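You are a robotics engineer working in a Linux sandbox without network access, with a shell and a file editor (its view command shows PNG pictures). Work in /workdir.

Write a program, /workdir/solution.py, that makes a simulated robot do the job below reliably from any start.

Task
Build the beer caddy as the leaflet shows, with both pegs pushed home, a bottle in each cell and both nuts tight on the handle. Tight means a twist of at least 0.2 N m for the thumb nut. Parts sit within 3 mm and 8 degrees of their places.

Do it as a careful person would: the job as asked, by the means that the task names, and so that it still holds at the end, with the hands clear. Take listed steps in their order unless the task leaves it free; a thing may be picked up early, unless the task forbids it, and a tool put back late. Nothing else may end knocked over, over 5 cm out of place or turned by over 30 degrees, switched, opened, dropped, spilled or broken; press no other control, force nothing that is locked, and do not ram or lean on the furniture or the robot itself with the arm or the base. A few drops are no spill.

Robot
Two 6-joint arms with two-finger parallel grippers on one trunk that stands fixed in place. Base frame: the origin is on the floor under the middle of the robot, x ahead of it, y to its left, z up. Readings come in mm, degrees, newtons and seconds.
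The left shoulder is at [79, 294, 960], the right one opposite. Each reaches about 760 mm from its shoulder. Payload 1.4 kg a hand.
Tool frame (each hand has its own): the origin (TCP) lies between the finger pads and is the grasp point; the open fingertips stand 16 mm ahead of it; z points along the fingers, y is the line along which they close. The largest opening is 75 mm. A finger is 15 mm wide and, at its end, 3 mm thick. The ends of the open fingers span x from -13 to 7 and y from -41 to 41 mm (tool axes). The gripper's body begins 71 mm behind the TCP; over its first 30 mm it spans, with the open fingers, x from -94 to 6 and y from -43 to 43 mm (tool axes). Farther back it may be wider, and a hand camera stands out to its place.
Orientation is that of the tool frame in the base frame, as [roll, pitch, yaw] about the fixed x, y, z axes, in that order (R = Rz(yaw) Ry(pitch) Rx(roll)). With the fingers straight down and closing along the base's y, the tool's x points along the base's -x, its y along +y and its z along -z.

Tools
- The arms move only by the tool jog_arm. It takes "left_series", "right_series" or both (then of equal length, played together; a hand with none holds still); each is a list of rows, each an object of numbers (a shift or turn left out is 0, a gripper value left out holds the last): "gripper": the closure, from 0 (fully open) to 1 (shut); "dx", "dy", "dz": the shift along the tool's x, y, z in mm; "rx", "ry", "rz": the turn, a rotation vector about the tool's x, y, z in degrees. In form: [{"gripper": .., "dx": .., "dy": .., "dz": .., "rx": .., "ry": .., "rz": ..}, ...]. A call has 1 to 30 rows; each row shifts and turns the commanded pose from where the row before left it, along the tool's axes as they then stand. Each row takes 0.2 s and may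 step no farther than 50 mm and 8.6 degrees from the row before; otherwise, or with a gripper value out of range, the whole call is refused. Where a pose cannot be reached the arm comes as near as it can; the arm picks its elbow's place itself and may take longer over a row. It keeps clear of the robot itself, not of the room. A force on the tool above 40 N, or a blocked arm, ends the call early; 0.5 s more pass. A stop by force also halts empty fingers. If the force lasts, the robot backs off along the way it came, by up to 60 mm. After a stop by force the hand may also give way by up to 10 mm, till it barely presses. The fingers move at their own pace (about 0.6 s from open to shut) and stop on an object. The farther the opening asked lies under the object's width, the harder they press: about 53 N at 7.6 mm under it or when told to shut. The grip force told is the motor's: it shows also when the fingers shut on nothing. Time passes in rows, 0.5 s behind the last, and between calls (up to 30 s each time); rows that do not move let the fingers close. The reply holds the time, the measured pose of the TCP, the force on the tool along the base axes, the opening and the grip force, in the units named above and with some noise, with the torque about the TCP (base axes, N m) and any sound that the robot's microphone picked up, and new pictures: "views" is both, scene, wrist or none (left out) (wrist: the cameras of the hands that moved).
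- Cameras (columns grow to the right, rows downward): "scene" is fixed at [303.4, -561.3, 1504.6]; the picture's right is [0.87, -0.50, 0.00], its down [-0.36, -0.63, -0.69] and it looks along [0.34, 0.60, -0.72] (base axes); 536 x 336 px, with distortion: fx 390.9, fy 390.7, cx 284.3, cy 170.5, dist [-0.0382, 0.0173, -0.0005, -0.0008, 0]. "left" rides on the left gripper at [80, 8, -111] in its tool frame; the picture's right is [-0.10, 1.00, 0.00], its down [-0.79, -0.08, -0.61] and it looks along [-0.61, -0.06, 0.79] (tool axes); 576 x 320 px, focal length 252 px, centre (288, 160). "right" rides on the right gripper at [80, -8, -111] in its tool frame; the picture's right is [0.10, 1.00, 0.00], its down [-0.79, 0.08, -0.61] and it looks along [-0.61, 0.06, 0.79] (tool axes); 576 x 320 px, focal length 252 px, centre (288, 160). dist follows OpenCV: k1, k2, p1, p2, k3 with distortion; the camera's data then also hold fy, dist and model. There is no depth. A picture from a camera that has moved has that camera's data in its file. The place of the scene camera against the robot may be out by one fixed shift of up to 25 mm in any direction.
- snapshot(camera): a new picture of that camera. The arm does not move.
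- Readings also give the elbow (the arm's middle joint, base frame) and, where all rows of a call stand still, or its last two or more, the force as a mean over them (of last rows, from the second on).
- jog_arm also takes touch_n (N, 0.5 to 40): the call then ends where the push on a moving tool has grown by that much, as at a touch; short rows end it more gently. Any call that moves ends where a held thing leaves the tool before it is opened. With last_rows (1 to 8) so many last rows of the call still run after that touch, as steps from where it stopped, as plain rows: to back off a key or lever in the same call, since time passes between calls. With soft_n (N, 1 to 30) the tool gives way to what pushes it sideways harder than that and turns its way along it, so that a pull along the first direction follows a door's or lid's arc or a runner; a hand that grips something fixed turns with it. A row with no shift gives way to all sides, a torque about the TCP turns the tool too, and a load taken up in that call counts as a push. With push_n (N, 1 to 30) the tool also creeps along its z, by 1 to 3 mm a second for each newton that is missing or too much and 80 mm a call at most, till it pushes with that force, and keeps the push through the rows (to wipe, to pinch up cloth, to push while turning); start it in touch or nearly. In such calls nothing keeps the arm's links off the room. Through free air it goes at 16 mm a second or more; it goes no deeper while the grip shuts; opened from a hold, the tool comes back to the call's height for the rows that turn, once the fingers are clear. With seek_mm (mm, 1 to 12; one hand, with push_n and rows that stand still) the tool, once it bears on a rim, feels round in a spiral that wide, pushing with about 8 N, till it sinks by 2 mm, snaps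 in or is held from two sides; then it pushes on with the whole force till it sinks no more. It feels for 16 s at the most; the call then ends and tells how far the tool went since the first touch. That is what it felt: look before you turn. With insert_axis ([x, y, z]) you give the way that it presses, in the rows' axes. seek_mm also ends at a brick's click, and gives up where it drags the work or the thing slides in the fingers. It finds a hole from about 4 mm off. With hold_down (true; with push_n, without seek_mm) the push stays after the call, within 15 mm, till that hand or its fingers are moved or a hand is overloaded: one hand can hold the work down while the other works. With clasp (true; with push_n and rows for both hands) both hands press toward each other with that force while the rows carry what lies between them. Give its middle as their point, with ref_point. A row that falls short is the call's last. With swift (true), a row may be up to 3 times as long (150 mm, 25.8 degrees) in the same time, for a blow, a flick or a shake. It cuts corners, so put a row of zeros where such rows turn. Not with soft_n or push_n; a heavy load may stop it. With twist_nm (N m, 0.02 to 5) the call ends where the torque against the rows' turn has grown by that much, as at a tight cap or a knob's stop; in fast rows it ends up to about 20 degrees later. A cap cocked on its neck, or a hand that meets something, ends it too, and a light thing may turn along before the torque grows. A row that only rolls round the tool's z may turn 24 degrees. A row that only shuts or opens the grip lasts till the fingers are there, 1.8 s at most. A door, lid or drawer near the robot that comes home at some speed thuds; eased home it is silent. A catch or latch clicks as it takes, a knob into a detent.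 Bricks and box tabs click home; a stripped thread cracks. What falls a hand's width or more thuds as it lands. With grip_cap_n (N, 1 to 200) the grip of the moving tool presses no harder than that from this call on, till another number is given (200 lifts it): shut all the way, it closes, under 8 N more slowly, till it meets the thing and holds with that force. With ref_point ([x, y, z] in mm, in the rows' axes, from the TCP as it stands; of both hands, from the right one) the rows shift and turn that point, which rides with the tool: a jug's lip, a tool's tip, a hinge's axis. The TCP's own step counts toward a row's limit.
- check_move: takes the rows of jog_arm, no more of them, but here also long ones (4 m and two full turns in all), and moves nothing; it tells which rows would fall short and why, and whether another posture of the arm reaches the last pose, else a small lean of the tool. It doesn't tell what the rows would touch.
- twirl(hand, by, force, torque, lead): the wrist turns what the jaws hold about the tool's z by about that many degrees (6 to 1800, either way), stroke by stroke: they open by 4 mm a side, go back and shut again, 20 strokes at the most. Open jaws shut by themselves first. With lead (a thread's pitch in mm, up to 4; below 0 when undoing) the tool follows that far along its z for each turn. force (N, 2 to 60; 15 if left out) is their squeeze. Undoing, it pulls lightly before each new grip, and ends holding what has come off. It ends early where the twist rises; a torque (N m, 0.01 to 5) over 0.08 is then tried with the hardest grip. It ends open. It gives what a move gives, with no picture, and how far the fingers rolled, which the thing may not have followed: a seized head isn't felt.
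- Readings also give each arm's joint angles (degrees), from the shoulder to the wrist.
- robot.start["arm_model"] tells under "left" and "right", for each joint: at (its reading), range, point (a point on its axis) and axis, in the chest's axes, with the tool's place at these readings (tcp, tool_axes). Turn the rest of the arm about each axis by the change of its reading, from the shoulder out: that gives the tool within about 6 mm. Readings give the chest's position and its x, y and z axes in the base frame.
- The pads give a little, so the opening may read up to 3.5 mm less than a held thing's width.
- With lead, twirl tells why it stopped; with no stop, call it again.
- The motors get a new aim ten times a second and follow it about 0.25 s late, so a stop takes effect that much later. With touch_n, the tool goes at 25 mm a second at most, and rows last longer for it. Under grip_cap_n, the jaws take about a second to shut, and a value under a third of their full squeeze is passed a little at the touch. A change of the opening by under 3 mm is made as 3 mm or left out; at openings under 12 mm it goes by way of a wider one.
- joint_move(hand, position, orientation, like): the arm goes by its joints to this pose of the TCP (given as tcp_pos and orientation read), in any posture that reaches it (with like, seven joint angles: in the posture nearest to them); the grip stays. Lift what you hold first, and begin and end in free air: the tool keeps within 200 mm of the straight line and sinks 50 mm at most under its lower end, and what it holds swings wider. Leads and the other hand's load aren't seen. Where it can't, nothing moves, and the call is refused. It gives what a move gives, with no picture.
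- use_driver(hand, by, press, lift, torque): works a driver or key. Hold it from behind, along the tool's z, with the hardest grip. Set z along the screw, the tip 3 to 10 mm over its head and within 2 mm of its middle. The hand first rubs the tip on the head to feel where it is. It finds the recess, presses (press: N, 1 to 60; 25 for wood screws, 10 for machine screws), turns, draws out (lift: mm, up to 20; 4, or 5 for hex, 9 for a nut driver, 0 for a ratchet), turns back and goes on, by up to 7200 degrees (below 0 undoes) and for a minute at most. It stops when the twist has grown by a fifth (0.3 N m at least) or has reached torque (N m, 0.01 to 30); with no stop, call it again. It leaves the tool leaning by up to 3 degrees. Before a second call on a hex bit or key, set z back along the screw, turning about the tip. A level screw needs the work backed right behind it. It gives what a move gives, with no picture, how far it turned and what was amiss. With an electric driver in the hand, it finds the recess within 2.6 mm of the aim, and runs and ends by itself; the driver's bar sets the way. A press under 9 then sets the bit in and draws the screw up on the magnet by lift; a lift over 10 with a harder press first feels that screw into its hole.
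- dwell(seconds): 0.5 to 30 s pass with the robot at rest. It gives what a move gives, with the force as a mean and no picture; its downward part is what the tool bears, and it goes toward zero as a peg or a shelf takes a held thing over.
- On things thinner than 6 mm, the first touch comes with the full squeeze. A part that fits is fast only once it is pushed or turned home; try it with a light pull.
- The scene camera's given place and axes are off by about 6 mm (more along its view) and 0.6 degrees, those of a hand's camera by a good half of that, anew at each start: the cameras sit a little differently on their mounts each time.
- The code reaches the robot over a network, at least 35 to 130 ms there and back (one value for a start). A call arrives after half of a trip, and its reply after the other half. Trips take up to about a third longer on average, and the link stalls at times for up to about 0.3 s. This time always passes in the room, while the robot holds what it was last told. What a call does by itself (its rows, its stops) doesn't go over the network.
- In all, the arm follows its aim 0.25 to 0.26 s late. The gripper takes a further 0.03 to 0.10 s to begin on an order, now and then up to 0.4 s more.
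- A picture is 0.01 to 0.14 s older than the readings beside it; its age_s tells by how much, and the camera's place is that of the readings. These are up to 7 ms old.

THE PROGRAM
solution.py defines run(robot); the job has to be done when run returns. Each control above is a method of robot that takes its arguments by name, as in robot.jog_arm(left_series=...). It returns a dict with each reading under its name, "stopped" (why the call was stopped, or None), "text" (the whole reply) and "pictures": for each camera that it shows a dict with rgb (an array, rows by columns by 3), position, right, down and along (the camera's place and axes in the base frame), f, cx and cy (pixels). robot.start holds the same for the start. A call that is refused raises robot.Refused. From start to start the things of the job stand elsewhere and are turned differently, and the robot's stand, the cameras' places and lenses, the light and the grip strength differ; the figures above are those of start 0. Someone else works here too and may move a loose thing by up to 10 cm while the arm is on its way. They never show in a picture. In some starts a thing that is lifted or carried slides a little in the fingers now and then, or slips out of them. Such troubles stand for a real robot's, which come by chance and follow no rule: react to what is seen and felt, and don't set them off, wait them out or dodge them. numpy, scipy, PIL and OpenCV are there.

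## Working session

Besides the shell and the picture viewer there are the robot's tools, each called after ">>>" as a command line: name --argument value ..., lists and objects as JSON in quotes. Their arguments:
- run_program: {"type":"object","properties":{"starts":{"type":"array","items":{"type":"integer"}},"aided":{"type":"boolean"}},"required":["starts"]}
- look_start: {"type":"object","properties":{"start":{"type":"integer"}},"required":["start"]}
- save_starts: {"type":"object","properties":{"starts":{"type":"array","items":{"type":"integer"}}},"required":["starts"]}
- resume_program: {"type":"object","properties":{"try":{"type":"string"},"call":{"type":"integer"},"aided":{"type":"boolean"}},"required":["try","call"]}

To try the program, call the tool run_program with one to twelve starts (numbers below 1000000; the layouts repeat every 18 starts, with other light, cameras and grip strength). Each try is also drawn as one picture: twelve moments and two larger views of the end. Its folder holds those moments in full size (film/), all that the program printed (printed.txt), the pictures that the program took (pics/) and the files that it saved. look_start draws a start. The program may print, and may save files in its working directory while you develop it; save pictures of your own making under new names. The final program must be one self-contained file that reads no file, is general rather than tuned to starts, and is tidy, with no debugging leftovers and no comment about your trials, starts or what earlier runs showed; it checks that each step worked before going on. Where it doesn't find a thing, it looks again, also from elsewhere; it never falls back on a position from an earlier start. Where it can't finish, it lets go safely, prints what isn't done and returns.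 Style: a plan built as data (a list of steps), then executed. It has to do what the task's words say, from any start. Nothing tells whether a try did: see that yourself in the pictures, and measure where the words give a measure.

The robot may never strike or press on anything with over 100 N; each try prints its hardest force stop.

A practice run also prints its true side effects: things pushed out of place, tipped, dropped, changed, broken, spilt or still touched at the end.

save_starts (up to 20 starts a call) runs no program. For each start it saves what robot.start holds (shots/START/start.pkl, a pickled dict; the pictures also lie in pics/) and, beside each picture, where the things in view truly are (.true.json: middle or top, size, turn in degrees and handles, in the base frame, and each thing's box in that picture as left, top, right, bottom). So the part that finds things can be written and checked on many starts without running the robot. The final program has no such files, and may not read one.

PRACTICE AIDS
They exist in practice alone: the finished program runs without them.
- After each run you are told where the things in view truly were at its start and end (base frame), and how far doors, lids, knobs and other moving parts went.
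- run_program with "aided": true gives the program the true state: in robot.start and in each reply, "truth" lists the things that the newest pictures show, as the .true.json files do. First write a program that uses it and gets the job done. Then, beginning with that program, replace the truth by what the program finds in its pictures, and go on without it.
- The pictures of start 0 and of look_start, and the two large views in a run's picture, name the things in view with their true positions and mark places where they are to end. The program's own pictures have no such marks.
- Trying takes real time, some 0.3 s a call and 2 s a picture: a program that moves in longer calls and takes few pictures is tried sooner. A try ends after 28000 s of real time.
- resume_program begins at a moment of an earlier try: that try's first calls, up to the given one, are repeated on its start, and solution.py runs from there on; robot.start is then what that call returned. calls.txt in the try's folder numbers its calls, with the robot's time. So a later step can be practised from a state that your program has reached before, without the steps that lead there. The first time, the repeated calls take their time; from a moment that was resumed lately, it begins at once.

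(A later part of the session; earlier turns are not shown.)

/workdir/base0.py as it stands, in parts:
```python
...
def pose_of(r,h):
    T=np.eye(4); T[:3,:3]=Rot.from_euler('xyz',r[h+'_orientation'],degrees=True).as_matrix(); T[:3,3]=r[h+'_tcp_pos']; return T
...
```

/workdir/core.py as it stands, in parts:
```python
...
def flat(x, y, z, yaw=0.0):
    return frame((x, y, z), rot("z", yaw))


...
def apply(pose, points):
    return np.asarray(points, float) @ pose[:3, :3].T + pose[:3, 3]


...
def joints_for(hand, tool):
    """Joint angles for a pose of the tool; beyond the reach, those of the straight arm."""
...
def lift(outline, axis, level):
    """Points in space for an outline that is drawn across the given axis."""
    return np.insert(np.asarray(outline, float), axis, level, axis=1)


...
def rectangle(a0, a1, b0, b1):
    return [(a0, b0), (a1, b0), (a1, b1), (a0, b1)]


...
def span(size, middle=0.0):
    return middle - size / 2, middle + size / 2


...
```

```bash
cd /workdir && cat src/p2_shapes.py && cat src/p3_sight.py && cat cal_shapes.py
```

```text
# ---------------------------------------------------------------- shapes of the things

# Materials, with how warm (log red/blue) and how green (log green/red) each one looks.
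GREY, PALE, BROWN, GREEN, BRASS, STEEL, GLASS, HOLE, ROBOT, UNKNOWN = range(10)
HUES = np.array([[0, 0], [0.7, -0.2], [1.0, -0.5], [-0.3, 0.6], [1.4, -0.3],
                 [0, 0], [0.2, -0.1], [0.7, -0.2], [0, 0], [0, 0]], float)

Solid = namedtuple("Solid", "corners normals offsets material")


def solid(corners, material):
    corners = np.asarray(corners, float)
    planes = ConvexHull(corners).equations
    planes = planes[np.unique(np.round(planes, 3) + 0.0, axis=0, return_index=True)[1]]
    return Solid(corners, planes[:, :3], -planes[:, 3], material)


def lift(outline, axis, level):
    """Points in space for an outline that is drawn across the given axis."""
    return np.insert(np.asarray(outline, float), axis, level, axis=1)


def ring(radius, count=12, centre=(0, 0)):
    angles = np.arange(count) * 2 * np.pi / count
    return np.array(centre) + radius * np.c_[np.cos(angles), np.sin(angles)]


def rectangle(a0, a1, b0, b1):
    return [(a0, b0), (a1, b0), (a1, b1), (a0, b1)]


class Shape:
    """A thing as convex solids, with the straight edges and round outlines a camera may see."""

    def __init__(self, spacing=5.0):
        self.spacing = spacing
        self.solids, self.lines, self.rounds = [], [], []

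    def outline(self, points):
        self.lines += list(zip(points, np.roll(points, -1, axis=0)))

    def prism(self, outline, axis, low, high, material, edges=True):
        bottom, top = lift(outline, axis, low), lift(outline, axis, high)
        self.solids.append(solid(np.vstack([bottom, top]), material))
        if edges:
            self.outline(bottom)
            self.outline(top)
            self.lines += list(zip(bottom, top))
        return self

    def box(self, x, y, z, material, edges=True):
        return self.prism(rectangle(*x, *y), 2, *z, material, edges)

    def hole(self, outline, axis, level):
        """The dark mouth of a hole or slot in a face."""
        self.prism(outline, axis, level - 0.03, level + 0.03, HOLE, edges=False)
        self.outline(lift(outline, axis, level))
        return self

    def turned(self, profile, axis, material, rims=()):
        """A round piece from (level, radius) pairs; rims are the indices of its sharp circles."""
        for (z0, r0), (z1, r1) in zip(profile, profile[1:]):
            ends = [lift(ring(r0), axis, z0), lift(ring(r1), axis, z1)]
            self.solids.append(solid(np.vstack(ends), material))
            self.rounds.append((axis, z0, r0, z1, r1))
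        for level, radius in (profile[i] for i in rims):
            self.outline(lift(ring(radius * 1.005, 20), axis, level))
        return self

    def inside(self, points):
        hit = np.zeros(points.shape[:-1], bool)
        for piece in self.solids:
            hit |= (points @ piece.normals.T <= piece.offsets).all(-1)
        return hit

    def finish(self):
        """Spreads points along the edges, leaving out seams between the solids."""
        self.corners = np.vstack([piece.corners for piece in self.solids])
        points, tangents, labels = [np.zeros((0, 3))], [np.zeros((0, 3))], [np.zeros(0, int)]
        for label, (a, b) in enumerate(self.lines):
            count = max(1, round(norm(b - a) / self.spacing))
            points.append(a + np.outer((np.arange(count) + 0.5) / count, b - a))
            tangents.append(np.tile(unit(b - a), (count, 1)))
            labels.append(np.full(count, label))
        points, tangents, labels = np.vstack(points), np.vstack(tangents), np.concatenate(labels)
        across = unit(np.cross(tangents, [0.31, 0.53, 0.79]))
        around = ring(0.4, 16) @ np.stack([across, np.cross(tangents, across)], axis=1)
        filled = self.inside(points[:, None] + around).sum(1)
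        mouths = np.zeros(len(points), bool)
        for piece in self.solids:
            if piece.material == HOLE:
                mouths |= (points @ piece.normals.T <= piece.offsets + 0.1).all(1)
        keep = mouths | ((filled != 8) & (filled < 15))
        self.points, self.tangents, self.labels = points[keep], tangents[keep], labels[keep]
        return self

    def edge_points(self, eye):
        """Edge points, their directions and their edges' numbers, as seen from a point."""
        points, tangents, labels = [self.points], [self.tangents], [self.labels]
        for number, (axis, z0, r0, z1, r1) in enumerate(self.rounds):
            seen, slope = np.delete(eye, axis), (r1 - r0) / (z1 - z0)
            cosine = (r0 + slope * (eye[axis] - z0)) / max(norm(seen), 1e-6)
            if abs(cosine) >= 1:
                continue
            count = max(1, round((z1 - z0) / self.spacing))
            for way in (0, 1):
                angle = np.arctan2(seen[1], seen[0]) + (2 * way - 1) * np.arccos(cosine)
                out = np.array([[np.cos(angle), np.sin(angle)]])
                a, b = lift(r0 * out, axis, z0)[0], lift(r1 * out, axis, z1)[0]
                points.append(a + np.outer((np.arange(count) + 0.5) / count, b - a))
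                tangents.append(np.tile(unit(b - a), (count, 1)))
                labels.append(np.full(count, len(self.lines) + 2 * number + way))
        return np.vstack(points), np.vstack(tangents), np.concatenate(labels)


def span(size, middle=0.0):
    return middle - size / 2, middle + size / 2


# ---------------------------------------------------------------- matching edges in a picture

class View:
    """A hand camera's picture with its lens data."""

    def __init__(self, picture):
        self.rgb = np.asarray(picture["rgb"])
        self.image = cv2.GaussianBlur(self.rgb.astype(np.float32), (0, 0), 0.5)
        self.f = float(picture["f"])
        self.centre = np.array([picture["cx"] - 0.5, picture["cy"] - 0.5])
        self.size = np.array(self.rgb.shape[1::-1])
        axes = np.c_[picture["right"], picture["down"], picture["along"]]
        self.told = frame(picture["position"], Rotation.from_matrix(axes).as_matrix())

    def project(self, points):
        return self.centre + self.f * points[..., :2] / np.maximum(points[..., 2:], 1.0)

    def rays(self, pixels):
        plane = (np.asarray(pixels, float) - self.centre) / self.f
        return np.concatenate([plane, np.ones(plane.shape[:-1] + (1,))], axis=-1)

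    def holds(self, pixels, border=3):
        return ((pixels >= border) & (pixels <= self.size - 1 - border)).all(-1)


Hits = namedtuple("Hits", "depth owner material normal offset")


def cast(view, camera, bodies, pixels):
    """What the rays through these pixels meet first among the (shape, pose) bodies."""
    rays = view.rays(pixels)
    count = len(rays)
    fall = rays @ camera[2, :3]
    depth = np.where(fall < -0.05, (BENCH_Z - 3 - camera[2, 3]) / np.minimum(fall, -0.05), 1e5)
    owner, material = np.full(count, -1), np.where(depth < 700, GREY, UNKNOWN)
    normal, offset = np.zeros((count, 3)), np.zeros(count)
    to_camera = inv(camera)
    for number, (shape, pose) in enumerate(bodies):
        pose = to_camera @ pose
        near = within(view, apply(pose, shape.corners), pixels, np.arange(count))
        for piece in shape.solids if len(near) else ():
            some = within(view, apply(pose, piece.corners), pixels, near)
            if not len(some):
                continue
            normals = piece.normals @ pose[:3, :3].T
            offsets = piece.offsets + normals @ pose[:3, 3]
            rate = rays[some] @ normals.T
            cross = offsets / np.where(np.abs(rate) < 1e-9, 1e-9, rate)
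            entries = np.where(rate < 0, cross, -1e9)
            face = entries.argmax(1)
            entry = entries[np.arange(len(some)), face]
            met = (entry < np.where(rate >= 0, cross, 1e9).min(1)) & (entry > 5) & (entry < depth[some])
            some, face = some[met], face[met]
            depth[some], owner[some], material[some] = entry[met], number, piece.material
            normal[some], offset[some] = normals[face], offsets[face]
    return Hits(depth, owner, material, normal, offset)


def within(view, corners, pixels, chosen):
    """Those of the chosen pixels that fall into the box round some corners' images."""
    if corners[:, 2].max() < 5:
        return chosen[:0]
    if corners[:, 2].min() < 5:
        return chosen
    image = view.project(corners)
    low, high, some = image.min(0), image.max(0), pixels[chosen]
    return chosen[(some[:, 0] >= low[0]) & (some[:, 0] <= high[0]) & (some[:, 1] >= low[1]) & (some[:, 1] <= high[1])]


class Edges:
    """The points on the bodies' edges that a view should show, and the edges found near them."""

    STEP = 0.5

    def __init__(self, view, camera, bodies, wanted):
        self.view = view
        parts = [(np.zeros((0, 3)), np.zeros((0, 3)), np.zeros(0, int), np.zeros(0, int))]
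        for number in wanted:
            shape, pose = bodies[number]
            pose = inv(camera) @ pose
            points, tangents, labels = shape.edge_points(inv(pose)[:3, 3])
            parts.append((apply(pose, points), tangents @ pose[:3, :3].T, labels, np.full(len(labels), number)))
        points, tangents, self.label, self.body = (np.concatenate(column) for column in zip(*parts))
        self.pixel = view.project(points)
        along = view.project(points + tangents) - self.pixel
        self.across = unit(along)[:, ::-1] * [1, -1]
        self.depth, self.point = points[:, 2], apply(camera, points)
        pull = np.c_[self.across, -(self.across * points[:, :2]).sum(1) / np.maximum(self.depth, 1)]
        self.pull = pull @ camera[:3, :3].T * (view.f / np.maximum(self.depth, 1))[:, None]
        spacing = np.array([shape.spacing for shape, _ in bodies])[self.body]
        self.length = np.minimum(np.linalg.norm(along, axis=1) * spacing, 6.0)
        self.keep((self.depth > 30) & view.holds(self.pixel) & (self.length > 0.7))
        self.sort_out(camera, bodies)

    def keep(self, chosen):
        for name, value in vars(self).items():
            if isinstance(value, np.ndarray):
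                setattr(self, name, value[chosen])

    def sort_out(self, camera, bodies):
        """Drops hidden points, and notes which materials meet at the others."""
        steps = np.array([-3.0, -0.9, 0.0, 0.9, 3.0])
        pixels = self.pixel[:, None] + steps[:, None] * self.across[:, None]
        hits = cast(self.view, camera, bodies, pixels.reshape(-1, 2))
        depth, owner, material, normal, offset = (
            column.reshape(len(pixels), 5, *column.shape[1:]) for column in hits)

        def alike(a, b):
            facing = (normal[:, a] * normal[:, b]).sum(1)
            level = (facing > 0.999) & (np.abs(offset[:, a] - offset[:, b]) < 1)
            curved = (facing > 0.8) & (facing <= 0.999) & (owner[:, a] == owner[:, b])
            return (material[:, a] == material[:, b]) & (level | curved | (owner[:, [a, b]] < 0).all(1))

        foreign = (owner != self.body[:, None]) & (depth < self.depth[:, None] - 8)
        shown = (depth[:, 2] > self.depth - 1.5) & ~foreign.any(1) & ~alike(1, 3)
        shown &= (owner[:, [1, 3]] == self.body[:, None]).any(1)
        self.sides = material[:, [1, 3]]
        self.outer = self.sides[:, 0] != self.sides[:, 1]
        crowded = ~(alike(0, 1) & alike(3, 4))
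        contrast = (material[:, 0] != material[:, 1]) | (material[:, 3] != material[:, 4])
        shown &= self.outer | ~contrast
        self.weight = self.length / 5 * np.where(self.outer, 1.0, 0.5) * np.where(crowded, 0.4, 1.0)
        self.keep(shown)

    def measure(self, reach):
        """Finds the colour steps across each point, as far out as reach (pixels)."""
        steps = np.arange(-reach - 3, reach + 3.01, self.STEP)
        along = self.across[:, ::-1] * [-1, 1]
        line = self.pixel[:, None] + steps[:, None] * self.across[:, None]
        colour = sum(cv2.remap(self.view.image, (line + t * along[:, None]).astype(np.float32), None,
                               cv2.INTER_LINEAR, borderMode=cv2.BORDER_REPLICATE)
                     for t in (-1.8, -0.6, 0.6, 1.8)) / 4
        slope = np.linalg.norm(colour[:, 2:] - colour[:, :-2], axis=2)[:, 4:-4]
        before, middle, after = slope[:, :-2], slope[:, 1:-1], slope[:, 2:]
        peak = (middle > before) & (middle >= after)
        fine = 0.5 * (before - after) / np.minimum(before - 2 * middle + after, -1e-6)
        self.place = steps[6:-6] + self.STEP * np.clip(fine, -0.5, 0.5)
        logs = np.log(colour + 12)
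        change = logs[:, 10:-2] - logs[:, 2:-10]
        self.brighter = change.mean(2)
        hue = np.stack([change[..., 0] - change[..., 2], change[..., 1] - change[..., 0]], axis=2)
        due = HUES[self.sides[:, 1]] - HUES[self.sides[:, 0]]
        size = (due ** 2).sum(1)
        share = (hue * due[:, None]).sum(2) / np.maximum(size, 0.01)[:, None]
        known = (size > 0.15) & (self.sides != UNKNOWN).all(1) & (self.sides != HOLE).all(1)
        fits = np.where(known[:, None], np.clip(share / 0.25, 0.05, 1), 1.0)
        dark = np.isin(self.sides, (HOLE, ROBOT, GLASS)).astype(float) @ [1, -1]
        fits *= np.where((dark[:, None] * self.brighter < 0) & ~known[:, None], 0.15, 1.0)
        strength = middle / (colour[:, 6:-6].mean(2) + 25)
        self.merit = peak * fits * strength ** 2 / (strength ** 2 + 0.07 ** 2)
        self.merit *= np.sqrt(middle / np.maximum(cv2.dilate(middle, np.ones((1, 11))), 1e-6))
        self.merit *= self.view.holds(line[:, 6:-6], 1)

    def nearest(self, chosen, expected, width):
        """For the chosen points: the likeliest step near the expected place, and its worth."""
        worth = self.merit[chosen] * np.exp(-0.5 * ((self.place[chosen] - expected[:, None]) / width) ** 2)
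        best = (np.arange(len(worth)), worth.argmax(1))
        return self.place[chosen][best], worth[best]

    def field(self, chosen, width):
        """The best step's worth for each place across the chosen points."""
        merit = self.merit[chosen]
        field = merit.copy()
        for k in range(1, min(int(5 * width) + 1, merit.shape[1])):
            fade = np.exp(-0.5 * (k * self.STEP / width) ** 2)
            field[:, k:] = np.maximum(field[:, k:], fade * merit[:, :-k])
            field[:, :-k] = np.maximum(field[:, :-k], fade * merit[:, k:])
        return np.pad(field, ((0, 0), (1, 1))).astype(np.float32)

    def search(self, chosen, start, effect, random):
        """The best-fitting error, in standard deviations; effect gives its pixels per point."""
        if len(chosen) > 350:
            some = random.choice(len(chosen), 350, replace=False)
            chosen, start, effect = chosen[some], start[some], effect[some]
        _, sizes, ways = np.linalg.svd(effect / np.sqrt(len(chosen)), full_matrices=False)
        ways, sizes = ways[sizes > 0.3], sizes[sizes > 0.3]
        if not len(sizes) or sizes[0] < 0.8:
            return np.zeros(effect.shape[1])
        moves = (ways @ effect.T / self.STEP).astype(np.float32)
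        weight = self.weight[chosen].astype(np.float32)
        scale = min(weight.sum(), 40.0) / weight.sum()
        tries = random.normal(size=(4000, len(sizes))) * random.uniform(0.4, 1.6, (4000, 1))
        widths = [w for w in (6.0, 4.0, 2.8, 2.0, 1.4, 1.0, 0.8) if w <= max(0.5 * sizes[0], 1.4)]
        for width in widths:
            field = self.field(chosen, width)
            middle = (start / self.STEP + field.shape[1] / 2).astype(np.float32)
            for _ in range(2):
                index = np.clip(tries.astype(np.float32) @ moves + middle, 0, field.shape[1] - 1).astype(int)
                score = scale * (field[np.arange(len(chosen)), index] @ weight) - 0.25 * (tries ** 2).sum(1)
                best = tries[np.argsort(-score)[:30]]
                jitter = np.minimum(0.6 * width / sizes, 0.6) * random.uniform(0.1, 1, (900, 1))
                tries = np.vstack([best, np.repeat(best, 30, 0) + jitter * random.normal(size=(900, len(sizes)))])
        return best[0] @ ways

    def settle(self, chosen, start, effect, error, widths=(1.6, 1.2, 0.9, 0.7, 0.7)):
        """Refines an error by least squares; also gives each point's find and weight."""
        _, line = np.unique(self.body[chosen] * 1000 + self.label[chosen], return_inverse=True)
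        for width in widths:
            found, worth = self.nearest(chosen, start + effect @ error, width)
            weight = self.weight[chosen] * worth
            weight = weight / (0.12 + 0.03 * np.bincount(line, weight)[line])
            weighted = effect.T * weight
            error = np.linalg.solve(np.eye(len(error)) + weighted @ effect, weighted @ (found - start))
        return error, found, weight

    def agreement(self, chosen, expected):
        """The share of the chosen points' outline that the picture shows where it is expected."""
        weight = self.weight[chosen] * np.where(self.outer[chosen], 1.0, 0.3)
        return float(self.nearest(chosen, expected, 0.9)[1] @ weight / max(weight.sum(), 1e-6))
from core import *
P0=dict(mu=66,mw=13,ml=71,gw=7,gl=120,hz=13,hr=4.5,
 sh0=20,sh1=92,tb=56,tt=17,top=210,g0=62,g1=71,gd=5,sr=3,
 rbx=100,rby=96,rbz=20,rsx=140,rsy=145,rsz=14,rsc=0,rnx=135,rny=24,rnz=14,
 nw=7,nd=32,fw=7,fd=32,hh=66,hhr=3.5,pl=22,pr=4,pt=5,ptr=3,nr=12.3,nh=10,nhr=3,
 b1=95,b2=120,b2r=20,b3=145,b3r=12,c0=160,cr=14.5,l0=32,l1=75,
 fx=6,fw0=0.3,fw1=2.3,fz=15.3,fk=7.3,fkz=-12,fo=23.3,foz=-52,bx0=-3.5,bx1=-17,bz1=4,bx2=-50,bz2=-31)
def shapes(p):
    g=type('P',(),p); S={}
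    s=Shape().box(span(184),span(160),(0,24),PALE)
    for w in(-1,1):
        s.hole(rectangle(*span(g.mw,w*g.mu),*span(g.ml)),2,24).hole(ring(g.hr,12,(0,g.hz)),0,92*w)
    S['caddy floor']=s.hole(rectangle(*span(g.gw),*span(g.gl)),2,24)
    s=Shape().box(span(12),span(70),(0,g.sh0),PALE).box((-6,6-g.gd),span(156),(g.sh0,g.sh1),PALE)
    for y in((-78,-g.g1),(-g.g0,g.g0),(g.g1,78)): s.box((6-g.gd,6),y,(g.sh0,g.sh1),PALE)
    s.prism([(-g.tb,g.sh1),(g.tb,g.sh1),(g.tt,g.top),(-g.tt,g.top)],0,-6,6,PALE).turned([(g.top,g.sr),(236,g.sr)],2,STEEL)
    S['end board']=s
    S['side slat']=Shape().box(span(129),span(8),(0,72),GREEN)
    S['notched divider']=Shape().box(span(119),span(6),(0,72-g.nd),BROWN).box((-59.5,-g.nw/2),span(6),(72-g.nd,72),BROWN).box((g.nw/2,59.5),span(6),(72-g.nd,72),BROWN)
    S['forked divider']=Shape().box(span(119),span(6),(g.fd,64),BROWN).box((-59.5,-g.fw/2),span(6),(0,g.fd),BROWN).box((g.fw/2,59.5),span(6),(0,g.fd),BROWN)
    s=Shape().box(span(168),span(26),(0,16),BROWN)
    for w in(-1,1): s.hole(ring(g.hhr,12,(w*g.hh,0)),2,16)
    S['handle bar']=s
    S['locking peg']=Shape(3).box((-30,g.pl-30),span(18),span(18),BROWN).turned([(g.pl-30,g.pr),(30-g.pt,g.pr),(30,g.ptr)],0,BROWN,[2])
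    S['thumb nut']=Shape(3).turned([(0,g.nr),(g.nh,g.nr)],2,BRASS,[0,1]).hole(ring(g.nhr,12),2,g.nh)
    S['stubby bottle']=Shape().turned([(0,27),(g.l0,27)],2,GLASS,[1]).turned([(g.l0,27),(g.l1,27)],2,UNKNOWN,[1]).turned([(g.l1,27),(g.b1,27),(g.b2,g.b2r),(g.b3,g.b3r),(g.c0,g.b3r)],2,GLASS).turned([(g.c0,g.cr),(168,g.cr)],2,BRASS,[0,1])
    S['rb']=Shape().box(span(g.rbx),span(g.rby),(0,g.rbz),PALE)
    S['rs']=Shape().box(span(g.rsx,g.rsc),span(g.rsy),(0,g.rsz),PALE)
    S['rn']=Shape().box(span(g.rnx),span(g.rny),(0,g.rnz),PALE)
    for sg in(1,-1):
        s=Shape(4); m=np.array([1,sg,1])
        a=np.array([(g.fx,g.fw0,g.fz),(g.fx,g.fw1,g.fz),(g.bx0,0.1,g.fz),(g.bx0,2,g.fz),(g.bx1,.7,g.bz1)])*m
        k=np.array([(g.fx,g.fk,g.fkz),(g.fx,1.6,g.fkz),(-31,1.7,g.fkz),(-31,5,g.fkz)])*m
        b=np.array([(g.fx,g.fo,g.foz),(g.fx,4,g.foz),(g.bx2,2.8,g.bz2),(-70,4,g.foz),(-70,20,g.foz)])*m
        s.solids+=[solid(np.vstack([a,k]),ROBOT),solid(np.vstack([k,b]),ROBOT)]
        s.box((-92,g.fx),sorted((4*sg,23.6*sg)),(-70,-52),ROBOT,edges=False)
        s.lines+=[(a[1],k[0]),(k[0],b[0]),(a[0],a[1]),(a[0],a[2]),(a[2],a[4]),(a[4],k[2]),(k[2],b[2])]
        S['finger%d'%sg]=s
    for h in HANDS:
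        S['hand'+h]=Shape().box((-94,7),span(90),(-95,-70),ROBOT,False).box((-20,7),sorted((0*side_of(h),45*side_of(h))),(-76,-62),ROBOT,False)
    return {k:s.finish() for k,s in S.items()}
def truth_bodies(things):
    out=[]
    for t in things:
        n=t['name']; c=np.array(t['centre'],float); z=t['foot_top_z'][0]
        out.append([n,flat(c[0],c[1],z if n!='locking peg' else 749,t['yaw'])])
        if n=='forked divider': out+= [['rs',flat(c[0]-52,c[1],740)],['rb',flat(c[0]+131,c[1]+20,740)]]
        if n=='notched divider': out.append(['rn',flat(c[0],c[1],740)])
    return out
def draw(view,E,found=None,weight=None,s=2.5,exp=None):
    im=cv2.resize(view.rgb[:,:,::-1].copy(),None,fx=s,fy=s,interpolation=cv2.INTER_CUBIC)
    for i,p in enumerate(E.pixel):
        q=p+(0 if exp is None else exp[i])*E.across[i]
        c=(0,0,255) if weight is None or weight[i]<0.3 else (0,255,0)
        cv2.circle(im,tuple(np.round(((q+0.5)*s-0.5)*8).astype(int)),9,c,-1,cv2.LINE_AA,3)
    return im[::-1,::-1]
```

View /workdir/start0/pics/000_scene.png

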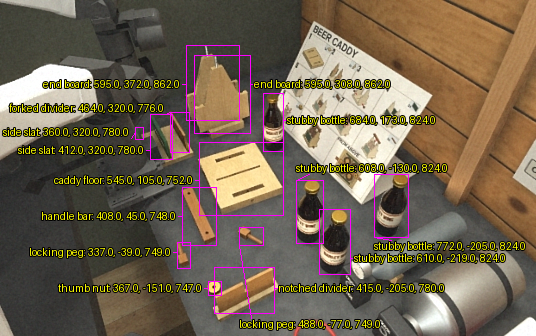

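```bash
cd /workdir && ls shots/0 shots/0/pics v && cat shots/0/pics/*scene*.true.json | head -80; cat solution.py; cat base0.py
```

```text
shots/0:
pics
start.pkl

shots/0/pics:
000_left.json
000_left.png
000_left.true.json
000_right.json
000_right.png
000_right.true.json
000_scene.json
000_scene.png
000_scene.true.json

v:
a.png
b.png
c.png
m0.png
m1.png
m2.png
{"time_s": 0.0, "things": [{"name": "caddy floor", "centre": [545.0, 105.0, 752.0], "size": [184.0, 160.0, 24.0], "yaw": -95.0, "tilt": 0, "foot_top_z": [740.0, 764.0], "box": [199, 142, 283, 215]}, {"name": "end board", "centre": [595.0, 372.0, 862.0], "size": [12.0, 156.0, 237.0], "yaw": -90.0, "tilt": 0, "foot_top_z": [744.0, 981.0], "box": [186, 45, 239, 120]}, {"name": "locking peg", "centre": [488.0, -77.0, 749.0], "size": [18.0, 18.0, 60.0], "yaw": -64.0, "tilt": 90, "foot_top_z": [740.0, 758.0], "box": [239, 227, 263, 245]}, {"name": "side slat", "centre": [360.0, 320.0, 780.0], "size": [129.0, 8.0, 72.0], "yaw": -90.0, "tilt": 0, "foot_top_z": [744.0, 816.0], "box": [135, 127, 143, 139]}, {"name": "end board", "centre": [595.0, 308.0, 862.0], "size": [12.0, 156.0, 237.0], "yaw": 90.0, "tilt": 0, "foot_top_z": [744.0, 981.0], "box": [194, 55, 250, 133]}, {"name": "locking peg", "centre": [337.0, -39.0, 749.0], "size": [18.0, 18.0, 60.0], "yaw": -96.0, "tilt": 90, "foot_top_z": [740.0, 758.0], "box": [177, 242, 190, 268]}, {"name": "side slat", "centre": [412.0, 320.0, 780.0], "size": [129.0, 8.0, 72.0], "yaw": -90.0, "tilt": 0, "foot_top_z": [744.0, 816.0], "box": [150, 114, 172, 159]}, {"name": "notched divider", "centre": [415.0, -205.0, 780.0], "size": [119.0, 6.0, 72.0], "yaw": 0.0, "tilt": 0, "foot_top_z": [744.0, 816.0], "box": [214, 267, 274, 313]}, {"name": "forked divider", "centre": [464.0, 320.0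, 776.0], "size": [119.0, 6.0, 64.0], "yaw": -90.0, "tilt": 0, "foot_top_z": [744.0, 808.0], "box": [170, 112, 189, 152]}, {"name": "handle bar", "centre": [408.0, 45.0, 748.0], "size": [168.0, 26.0, 16.0], "yaw": -93.0, "tilt": 0, "foot_top_z": [740.0, 756.0], "box": [182, 187, 216, 245]}, {"name": "stubby bottle", "centre": [608.0, -130.0, 824.0], "size": [54.0, 54.0, 168.0], "yaw": -159.0, "tilt": 0, "foot_top_z": [740.0, 908.0], "box": [296, 180, 323, 243]}, {"name": "stubby bottle", "centre": [684.0, 173.0, 824.0], "size": [54.0, 54.0, 168.0], "yaw": 79.0, "tilt": 0, "foot_top_z": [740.0, 908.0], "box": [263, 93, 283, 151]}, {"name": "stubby bottle", "centre": [772.0, -205.0, 824.0], "size": [54.0, 54.0, 168.0], "yaw": -4.0, "tilt": 0, "foot_top_z": [740.0, 908.0], "box": [374, 174, 408, 237]}, {"name": "stubby bottle", "centre": [610.0, -219.0, 824.0], "size": [54.0, 54.0, 168.0], "yaw": -113.0, "tilt": 0, "foot_top_z": [740.0, 908.0], "box": [319, 209, 350, 274]}, {"name": "thumb nut", "centre": [649.0, -59.0, 747.0], "size": [25.0, 25.0, 14.0], "yaw": 141.0, "tilt": 0, "foot_top_z": [740.0, 754.0]}, {"name": "thumb nut", "centre": [367.0, -151.0, 747.0], "size": [25.0, 25.0, 14.0], "yaw": -162.0, "tilt": 0, "foot_top_z": [740.0, 754.0], "box": [208, 281, 221, 295]}]}import sys; sys.path.insert(0,'/workdir')
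from base0 import pose_of,rows_to,pickle,np
from core import *
def run(robot):
    h='left'; st=dict(cmd=pose_of(robot.start,h)); log=[]
    def path(Ts,tag,extra={},**k):
        rows=[]
        for T in Ts: rows+=rows_to(st['cmd'],T); st['cmd']=T
        rows[0].update(extra)
        r=robot.jog_arm(left_series=rows,**k)
        log.append((tag,st['cmd'].copy(),r)); return r
    def P(p,y=0,pi=0): return frame(p,pointing(y,pi))
    for name,T0 in(('near',P([330,130,930],-20,5)),('far',P([560,60,960],-25,40))):
        path([T0],name)
        q0=joints_for(h,T0)
        for j in range(6):
            step=[.2,.25,.25,.4,.4,.4][j]
            for k in list(range(1,7))+list(range(5,-7,-1))+list(range(-5,1)):
                q=q0.copy(); q[j]+=k*step
                path([tool_at(h,q)],(name,'ramp',j))
        for rep in range(3):
            q=q0+np.random.uniform(-4,4,6); path([tool_at(h,q)],(name,'away')); path([T0],(name,'back'))
            path([tool_at(h,q0+a*np.array([1,1.2,1.2,1.5,1.5,1.5])) for a in(1.2,1.2,-1,-1,.85,.85,-.7,-.7,.55,.55,-.4,-.4,.3,.3,-.2,-.2,.1,.1,0)],(name,'dither'))
        path([tool_at(h,q0+3)],(name,'away')); path([T0],(name,'back'))
        r=robot.dwell(seconds=10); log.append(((name,'dwell'),T0,r))
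    path([P([380,130,950],-20,10)],'t',dict(gripper=1))
    path([P([380,130,790],-20,10)],'t',views='wrist')
    for z in(770,760,755,750,745,740,730,720,730,745,760,790):
        path([P([380,130,z],-20,10)]*2,('press',z),views='wrist' if z in(770,750,720,790) else 'none')
    r=path([P([380,130,730],-20,10)],'touch',touch_n=4)
    T=pose_of(r,h); st['cmd']=T
    path([T]*2,'null'); path([shifted(T,[0,0,20])]*2,'up'); path([shifted(T,[0,0,40])]*2,'up'); path([shifted(T,[0,0,20])]*2,'down')
    pickle.dump(log,open('log.pkl','wb'))
import numpy as np, pickle, cv2, time
from scipy.spatial.transform import Rotation as Rot
np.set_printoptions(precision=2,suppress=True,linewidth=200)
def pose_of(r,h):
    T=np.eye(4); T[:3,:3]=Rot.from_euler('xyz',r[h+'_orientation'],degrees=True).as_matrix(); T[:3,3]=r[h+'_tcp_pos']; return T
def mk(p,yaw=0,pitch=0,roll=0):
    T=np.eye(4); T[:3,:3]=Rot.from_euler('ZYX',[yaw,-pitch,roll],degrees=True).as_matrix()@np.diag([-1.,1,-1]); T[:3,3]=p; return T
def rows_to(A,B,step=30,turn=7):
    rv=Rot.from_matrix(A[:3,:3].T@B[:3,:3]).as_rotvec(degrees=True)
    d=B[:3,3]-A[:3,3]
    n=int(max(1,np.ceil(np.linalg.norm(d)/step),np.ceil(np.linalg.norm(rv)/turn)))
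    R=A[:3,:3].copy(); out=[]
    for i in range(n):
        s=R.T@d/n
        out.append(dict(dx=s[0],dy=s[1],dz=s[2],rx=rv[0]/n,ry=rv[1]/n,rz=rv[2]/n))
        R=R@Rot.from_rotvec(rv/n,degrees=True).as_matrix()
    return [{k:float(v) for k,v in o.items()} for o in out]
def err(A,B):
    return B[:3,3]-A[:3,3], Rot.from_matrix(B[:3,:3]@A[:3,:3].T).as_rotvec(degrees=True)
class X:
    def __init__(s,robot):
        s.r=robot; s.last=robot.start; s.cmd={h:pose_of(robot.start,h) for h in('left','right')}; s.log=[]
    def go(s,h,T,views='none',**k):
        rows=rows_to(s.cmd[h],T)
        while rows:
            r=s.r.jog_arm(**{h+'_series':rows[:30]},views=views if len(rows)<=30 else 'none',**k); rows=rows[30:]
        s.cmd[h]=T.copy(); s.last=r; s.log.append(r)
        print(h,'t',r['time'],'cmd',T[:3,3],'err',*err(T,pose_of(r,h)),'F',r[h+'_ft_force'],'q',r[h+'_joint angles'],r['stopped'])
        return r
    def save(s):
        pickle.dump(s.log,open('log.pkl','wb'))
```

```bash
cd /workdir && cat > lay.py <<'EOF'
import json,glob,numpy as np,cv2
from core import *
def things(s):
    out={}
    for f in glob.glob(f'shots/{s}/pics/*.true.json'):
        for t in json.load(open(f))['things']:
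            out[(t['name'],tuple(t['centre']))]=t
    return list(out.values())
if __name__=='__main__':
  ims=[]
  for s in range(18):
    im=np.full((520,400,3),255,np.uint8); sc=0.5
    P=lambda x,y:(int((400-0)*0+ (x-100)*sc),int((500-y)*sc))
    for t in things(s):
        c=t['centre']; sz=t['size']; n=t['name']
        if n=='locking peg': sz=[60,18]
        col={'caddy floor':(0,160,220),'stubby bottle':(0,0,0),'thumb nut':(0,0,255),'locking peg':(255,0,0),'handle bar':(0,80,160)}.get(n,(0,150,0))
        if n in('stubby bottle','thumb nut'): cv2.circle(im,P(c[0],c[1]),int(sz[0]/2*sc),col,-1)
        else:
            pts=apply(flat(c[0],c[1],0,t['yaw']),lift(rectangle(*span(sz[0]),*span(sz[1])),2,0))
            cv2.polylines(im,[np.array([P(*p[:2]) for p in pts])],True,col,1)
            if n=='caddy floor':
                for w in(-1,1):
                    pts=apply(flat(c[0],c[1],0,t['yaw']),[(66*w,-40,0),(66*w,40,0)]); cv2.line(im,P(*pts[0,:2]),P(*pts[1,:2]),col,3)
    for y in(300,-300): cv2.circle(im,P(60,y),int(480*sc),(200,200,200),1)
    cv2.putText(im,str(s),(5,20),0,0.7,(0,0,0),2); cv2.rectangle(im,(0,0),(399,519),(0,0,0),1)
    ims.append(im)
  cv2.imwrite('v/a.png',np.vstack([np.hstack(ims[i*5:i*5+5]) for i in range(2)]))
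  ims+= [ims[0]*0]*2
  cv2.imwrite('v/b.png',np.vstack([np.hstack(ims[i*4:i*4+4]) for i in range(0)]+[np.hstack(ims[10:14]),np.hstack(ims[14:18])]))
EOF
python3 lay.py
```

```text
(no output)
```

View /workdir/v/a.png

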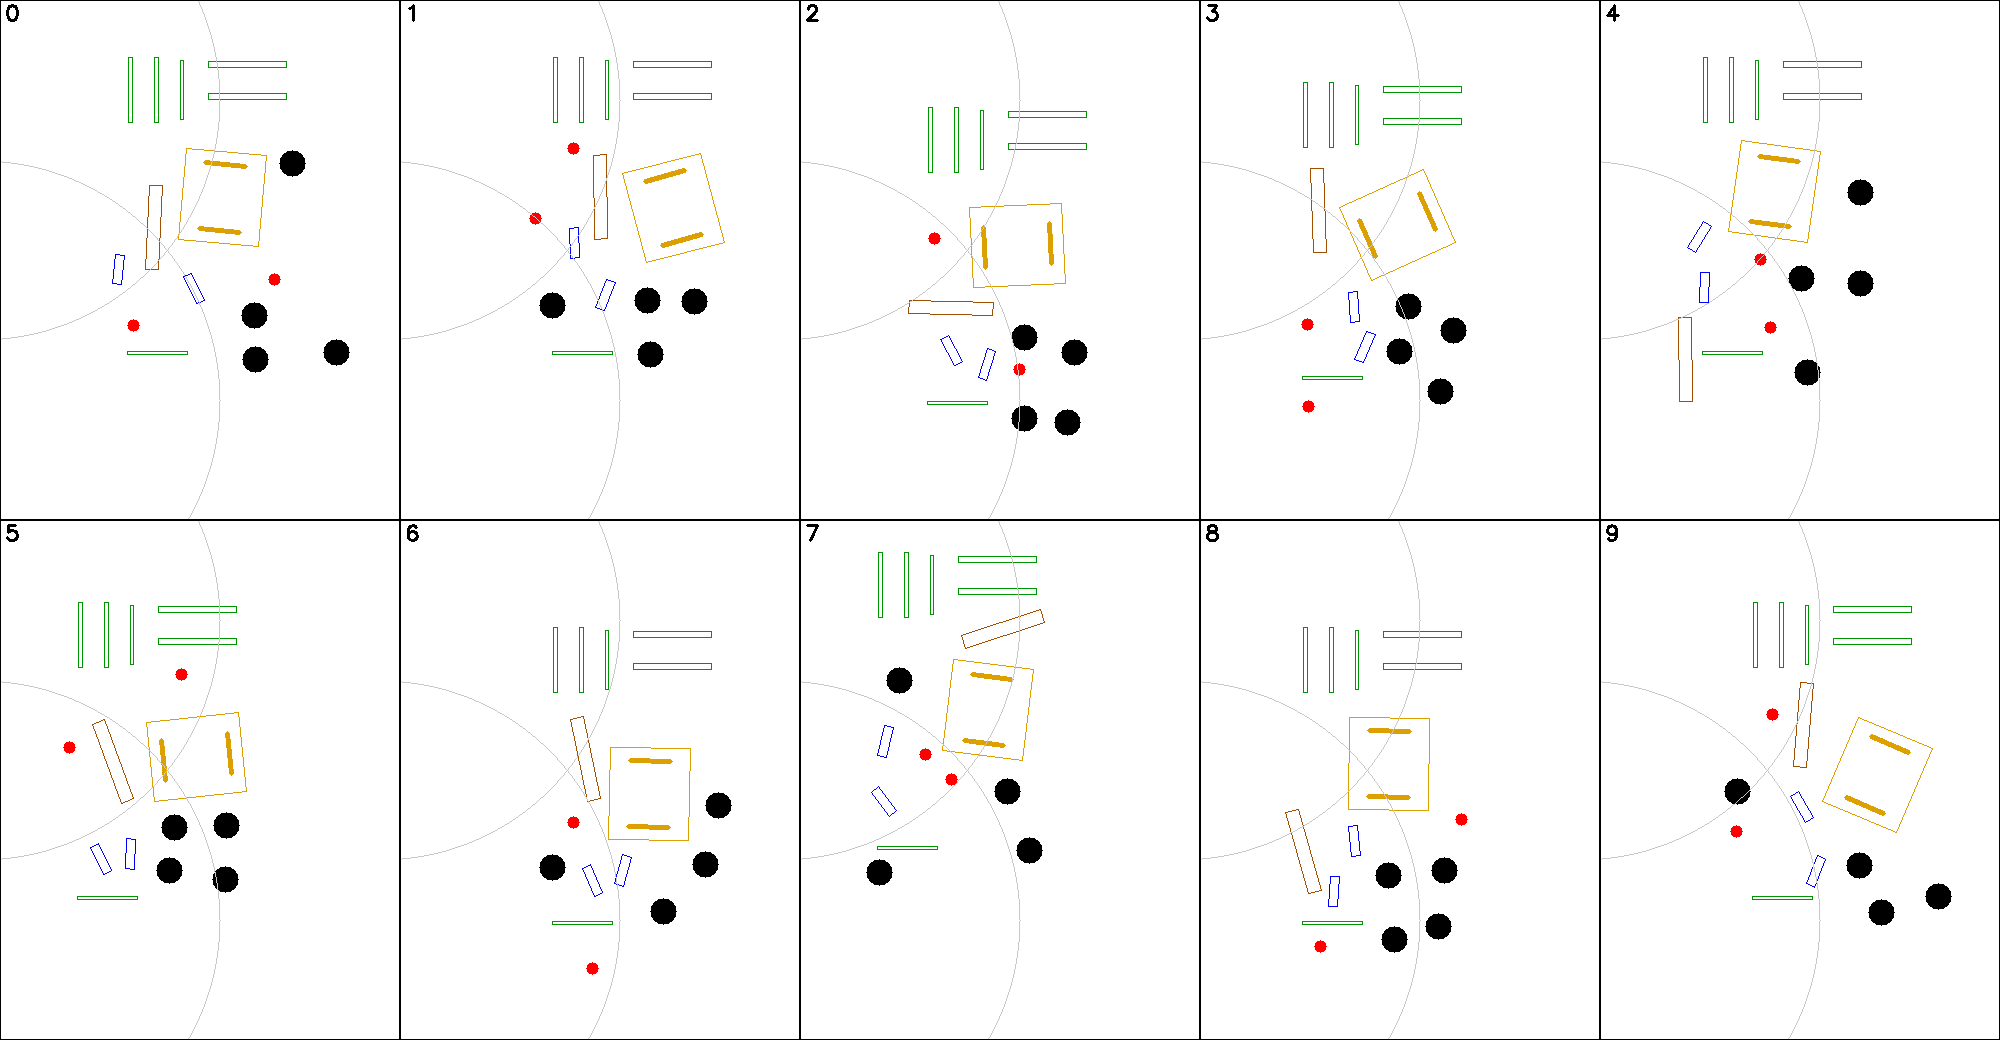

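View /workdir/v/b.png

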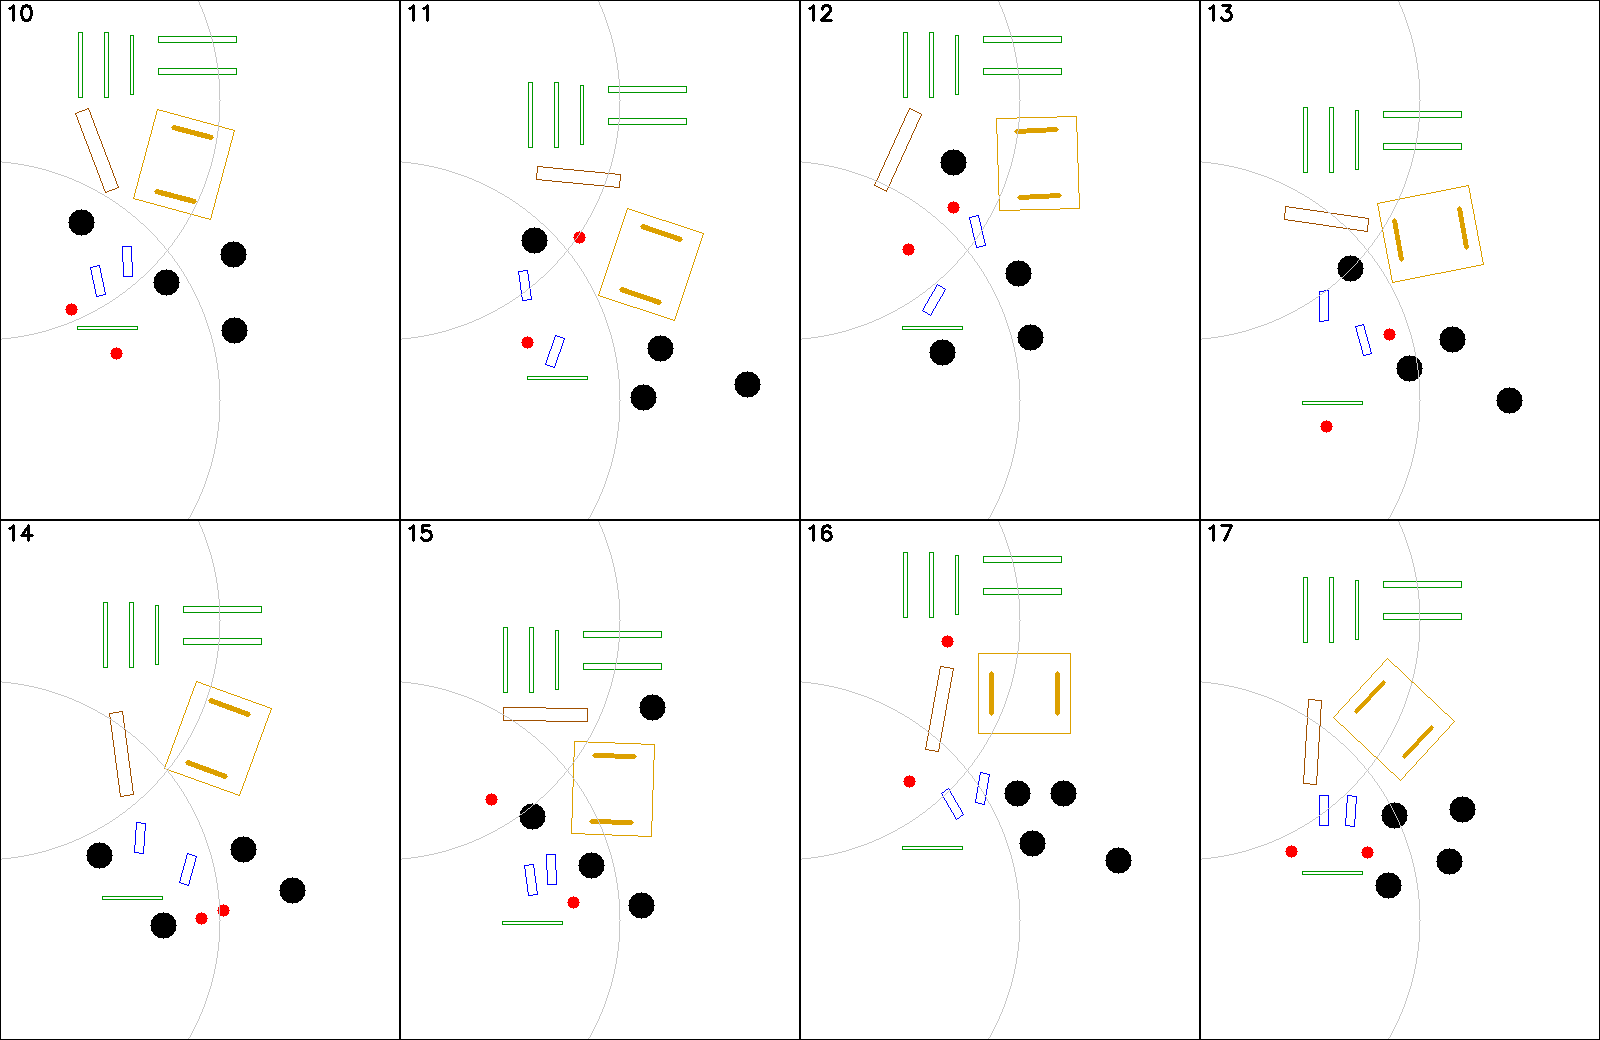

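```bash
cd /workdir && cat an1.py; python3 - <<'EOF'
import pickle,numpy as np
from core import *
from base0 import pose_of
log=pickle.load(open('runs/007_start5/log.pkl','rb'))
print({k:v for k,v in log[3][2].items() if k not in('pictures',)})
for name in('near',):
  for j in range(6):
    rows=[(joints_for('left',c)[j],joints_for('left',pose_of(r,'left'))[j]) for t,c,r in log if t==(name,'ramp',j)]
    a=np.array(rows); a-=a[-1,0]
    print(j,'cmd',np.round(a[:,0],2)); print('   got',np.round(a[:,1],2))
EOF
ls runs/005_start5/pics | head -100 | tr '\n' ' '
```

```text
import pickle,glob,sys
from base0 import pose_of
from core import *
np.set_printoptions(precision=2,suppress=True,linewidth=220)
log=pickle.load(open(sorted(glob.glob('runs/*'))[-1]+'/log.pkl','rb')); h='left'
R={}
for tag,cmd,r in log:
    qc=joints_for(h,cmd); qm=joints_for(h,pose_of(r,h))
    if tag[1:2]==('ramp',): R.setdefault(tag,[]).append((qc-qm)[tag[2]])
    else: print(tag,'lag',qc-qm,'pos',pose_of(r,h)[:3,3]-cmd[:3,3],'F',r['left_ft_force'],r['stopped'] or '', (r['text'].split('\n')[-3:] if tag=='touch' else ''))
for k,v in R.items(): print(k,np.array(v))
{'stopped': None, 'text': "time: 3.8\nleft_tcp_pos: [325.8, 128.1, 930.2]\nleft_orientation: [-179.6, 4.6, 160.0]\nleft_ft_force: [-1.5, 1.3, -0.4]\nleft_ft_torque: [-0.02, 0.04, -0.02]\nleft_gripper_width: 75.0\nleft_finger_force: 0.1\nleft_joint angles: [31.6, 15.6, 0.0, 97.5, 62.3, 90.5, 11.5]\nleft_elbow: [137.2, 252.1, 1214.0]\nright_tcp_pos: [290.7, -416.6, 960.8]\nright_orientation: [-179.0, -0.8, 179.9]\nright_ft_force: [-0.1, 0.8, 0.0]\nright_ft_torque: [-0.01, 0.04, -0.02]\nright_gripper_width: 75.0\nright_finger_force: 0.1\nright_joint angles: [-22.4, 6.3, 0.0, 102.5, 71.6, 91.2, -22.3]\nright_elbow: [104.9, -318.9, 1221.9]\nleft joints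 allow a turn about the tool's z of: [130.0, -110.0]\nchest position: [0.2, -0.1, 960.0]\nchest axes: [[1.0, 0.0, 0.0], [0.0, 1.0, 0.0], [0.0, 0.0, 1.0]]", 'time': 3.8, 'left_tcp_pos': [325.8, 128.1, 930.2], 'left_orientation': [-179.6, 4.6, 160.0], 'left_ft_force': [-1.5, 1.3, -0.4], 'left_ft_torque': [-0.02, 0.04, -0.02], 'left_gripper_width': 75.0, 'left_finger_force': 0.1, 'left_joint angles': [31.6, 15.6, 0.0, 97.5, 62.3, 90.5, 11.5], 'left_elbow': [137.2, 252.1, 1214.0], 'right_tcp_pos': [290.7, -416.6, 960.8], 'right_orientation': [-179.0, -0.8, 179.9], 'right_ft_force': [-0.1, 0.8, 0.0], 'right_ft_torque': [-0.01, 0.04, -0.02], 'right_gripper_width': 75.0, 'right_finger_force': 0.1, 'right_joint angles': [-22.4, 6.3, 0.0, 102.5, 71.6, 91.2, -22.3], 'right_elbow': [104.9, -318.9, 1221.9], "left joints allow a turn about the tool's z of": [130.0, -110.0], 'chest position': [0.2, -0.1, 960.0], 'chest axes': [[1.0, 0.0, 0.0], [0.0, 1.0, 0.0], [0.0, 0.0, 1.0]]}
0 cmd [ 0.2  0.4  0.6  0.8  1.   1.2  1.   0.8  0.6  0.4  0.2  0.  -0.2 -0.4 -0.6 -0.8 -1.  -1.2 -1.  -0.8 -0.6 -0.4 -0.2  0. ]
   got [ 0.2   0.2   0.4   0.56  0.74  0.93  0.91  0.84  0.82  0.61  0.51  0.31  0.24  0.07 -0.29 -0.52 -0.68 -0.87 -0.84 -0.75 -0.68 -0.51 -0.41 -0.15]
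1 cmd [ 0.25  0.5   0.75  1.    1.25  1.5   1.25  1.    0.75  0.5   0.25  0.   -0.25 -0.5  -0.75 -1.   -1.25 -1.5  -1.25 -1.   -0.75 -0.5  -0.25  0.  ]
   got [-0.36 -0.23 -0.1   0.56  0.61  1.2   1.2   1.23  1.22  1.14  1.14  1.04  0.96  0.61  0.36 -0.31 -0.31 -0.62 -0.62 -0.61 -0.6  -0.6  -0.51 -0.51]
2 cmd [ 0.25  0.5   0.75  1.    1.25  1.5   1.25  1.    0.75  0.5   0.25  0.   -0.25 -0.5  -0.75 -1.   -1.25 -1.5  -1.25 -1.   -0.75 -0.5  -0.25  0.  ]
   got [ 0.01  0.05  0.39  0.62  0.85  1.14  1.15  1.12  1.15  0.95  0.69  0.52 -0.24 -0.22 -0.26 -0.61 -0.57 -0.97 -0.97 -0.95 -0.99 -0.71 -0.59 -0.49]
3 cmd [ 0.4  0.8  1.2  1.6  2.   2.4  2.   1.6  1.2  0.8  0.4  0.  -0.4 -0.8 -1.2 -1.6 -2.  -2.4 -2.  -1.6 -1.2 -0.8 -0.4  0. ]
   got [ 0.07  0.48  0.63  1.05  1.47  1.76  1.8   1.68  1.76  1.34  1.05  0.74  0.14 -0.45 -0.93 -1.25 -1.55 -1.63 -1.75 -1.64 -1.64 -1.28 -0.73 -0.23]
4 cmd [ 0.4  0.8  1.2  1.6  2.   2.4  2.   1.6  1.2  0.8  0.4  0.  -0.4 -0.8 -1.2 -1.6 -2.  -2.4 -2.  -1.6 -1.2 -0.8 -0.4  0. ]
   got [ 0.17  0.29  0.9   1.    1.6   2.24  2.12  1.92  1.92  1.39  0.9   0.45 -0.16 -0.06 -0.66 -1.17 -1.49 -1.69 -1.69 -1.59 -1.29 -1.17 -0.46 -0.57]
5 cmd [ 0.4  0.8  1.2  1.6  2.   2.4  2.   1.6  1.2  0.8  0.4  0.  -0.4 -0.8 -1.2 -1.6 -2.  -2.4 -2.  -1.6 -1.2 -0.8 -0.4  0. ]
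   got [ 0.31  0.32  0.81  1.13  1.18  1.75  1.75  1.66  1.65  1.3   0.7   0.7   0.15 -0.5  -0.59 -1.42 -1.44 -2.13 -2.08 -1.97 -1.92 -1.38 -0.81 -0.24]
000_left.json 000_left.png 000_right.json 000_right.png 000_scene.json 000_scene.png 002_left.json 002_left.png 004_left.json 004_left.png 007_left.json 007_left.png 009_left.json 009_left.png 012_left.json 012_left.png 014_left.json 014_left.png 018_left.json 018_left.png 020_left.json 020_left.png 022_left.json 022_left.png 025_left.json 025_left.png 027_left.json 027_left.png 030_left.json 030_left.png 032_left.json 032_left.png 035_left.json 035_left.png 037_left.json 037_left.png 040_left.json 040_left.png 042_left.json 042_left.png 045_left.json 045_left.png 047_left.json 047_left.png 051_right.json 051_right.png 053_right.json 053_right.png 057_right.json 057_right.png 060_right.json 060_right.png 064_right.json 064_right.png 066_right.json 066_right.png 
```

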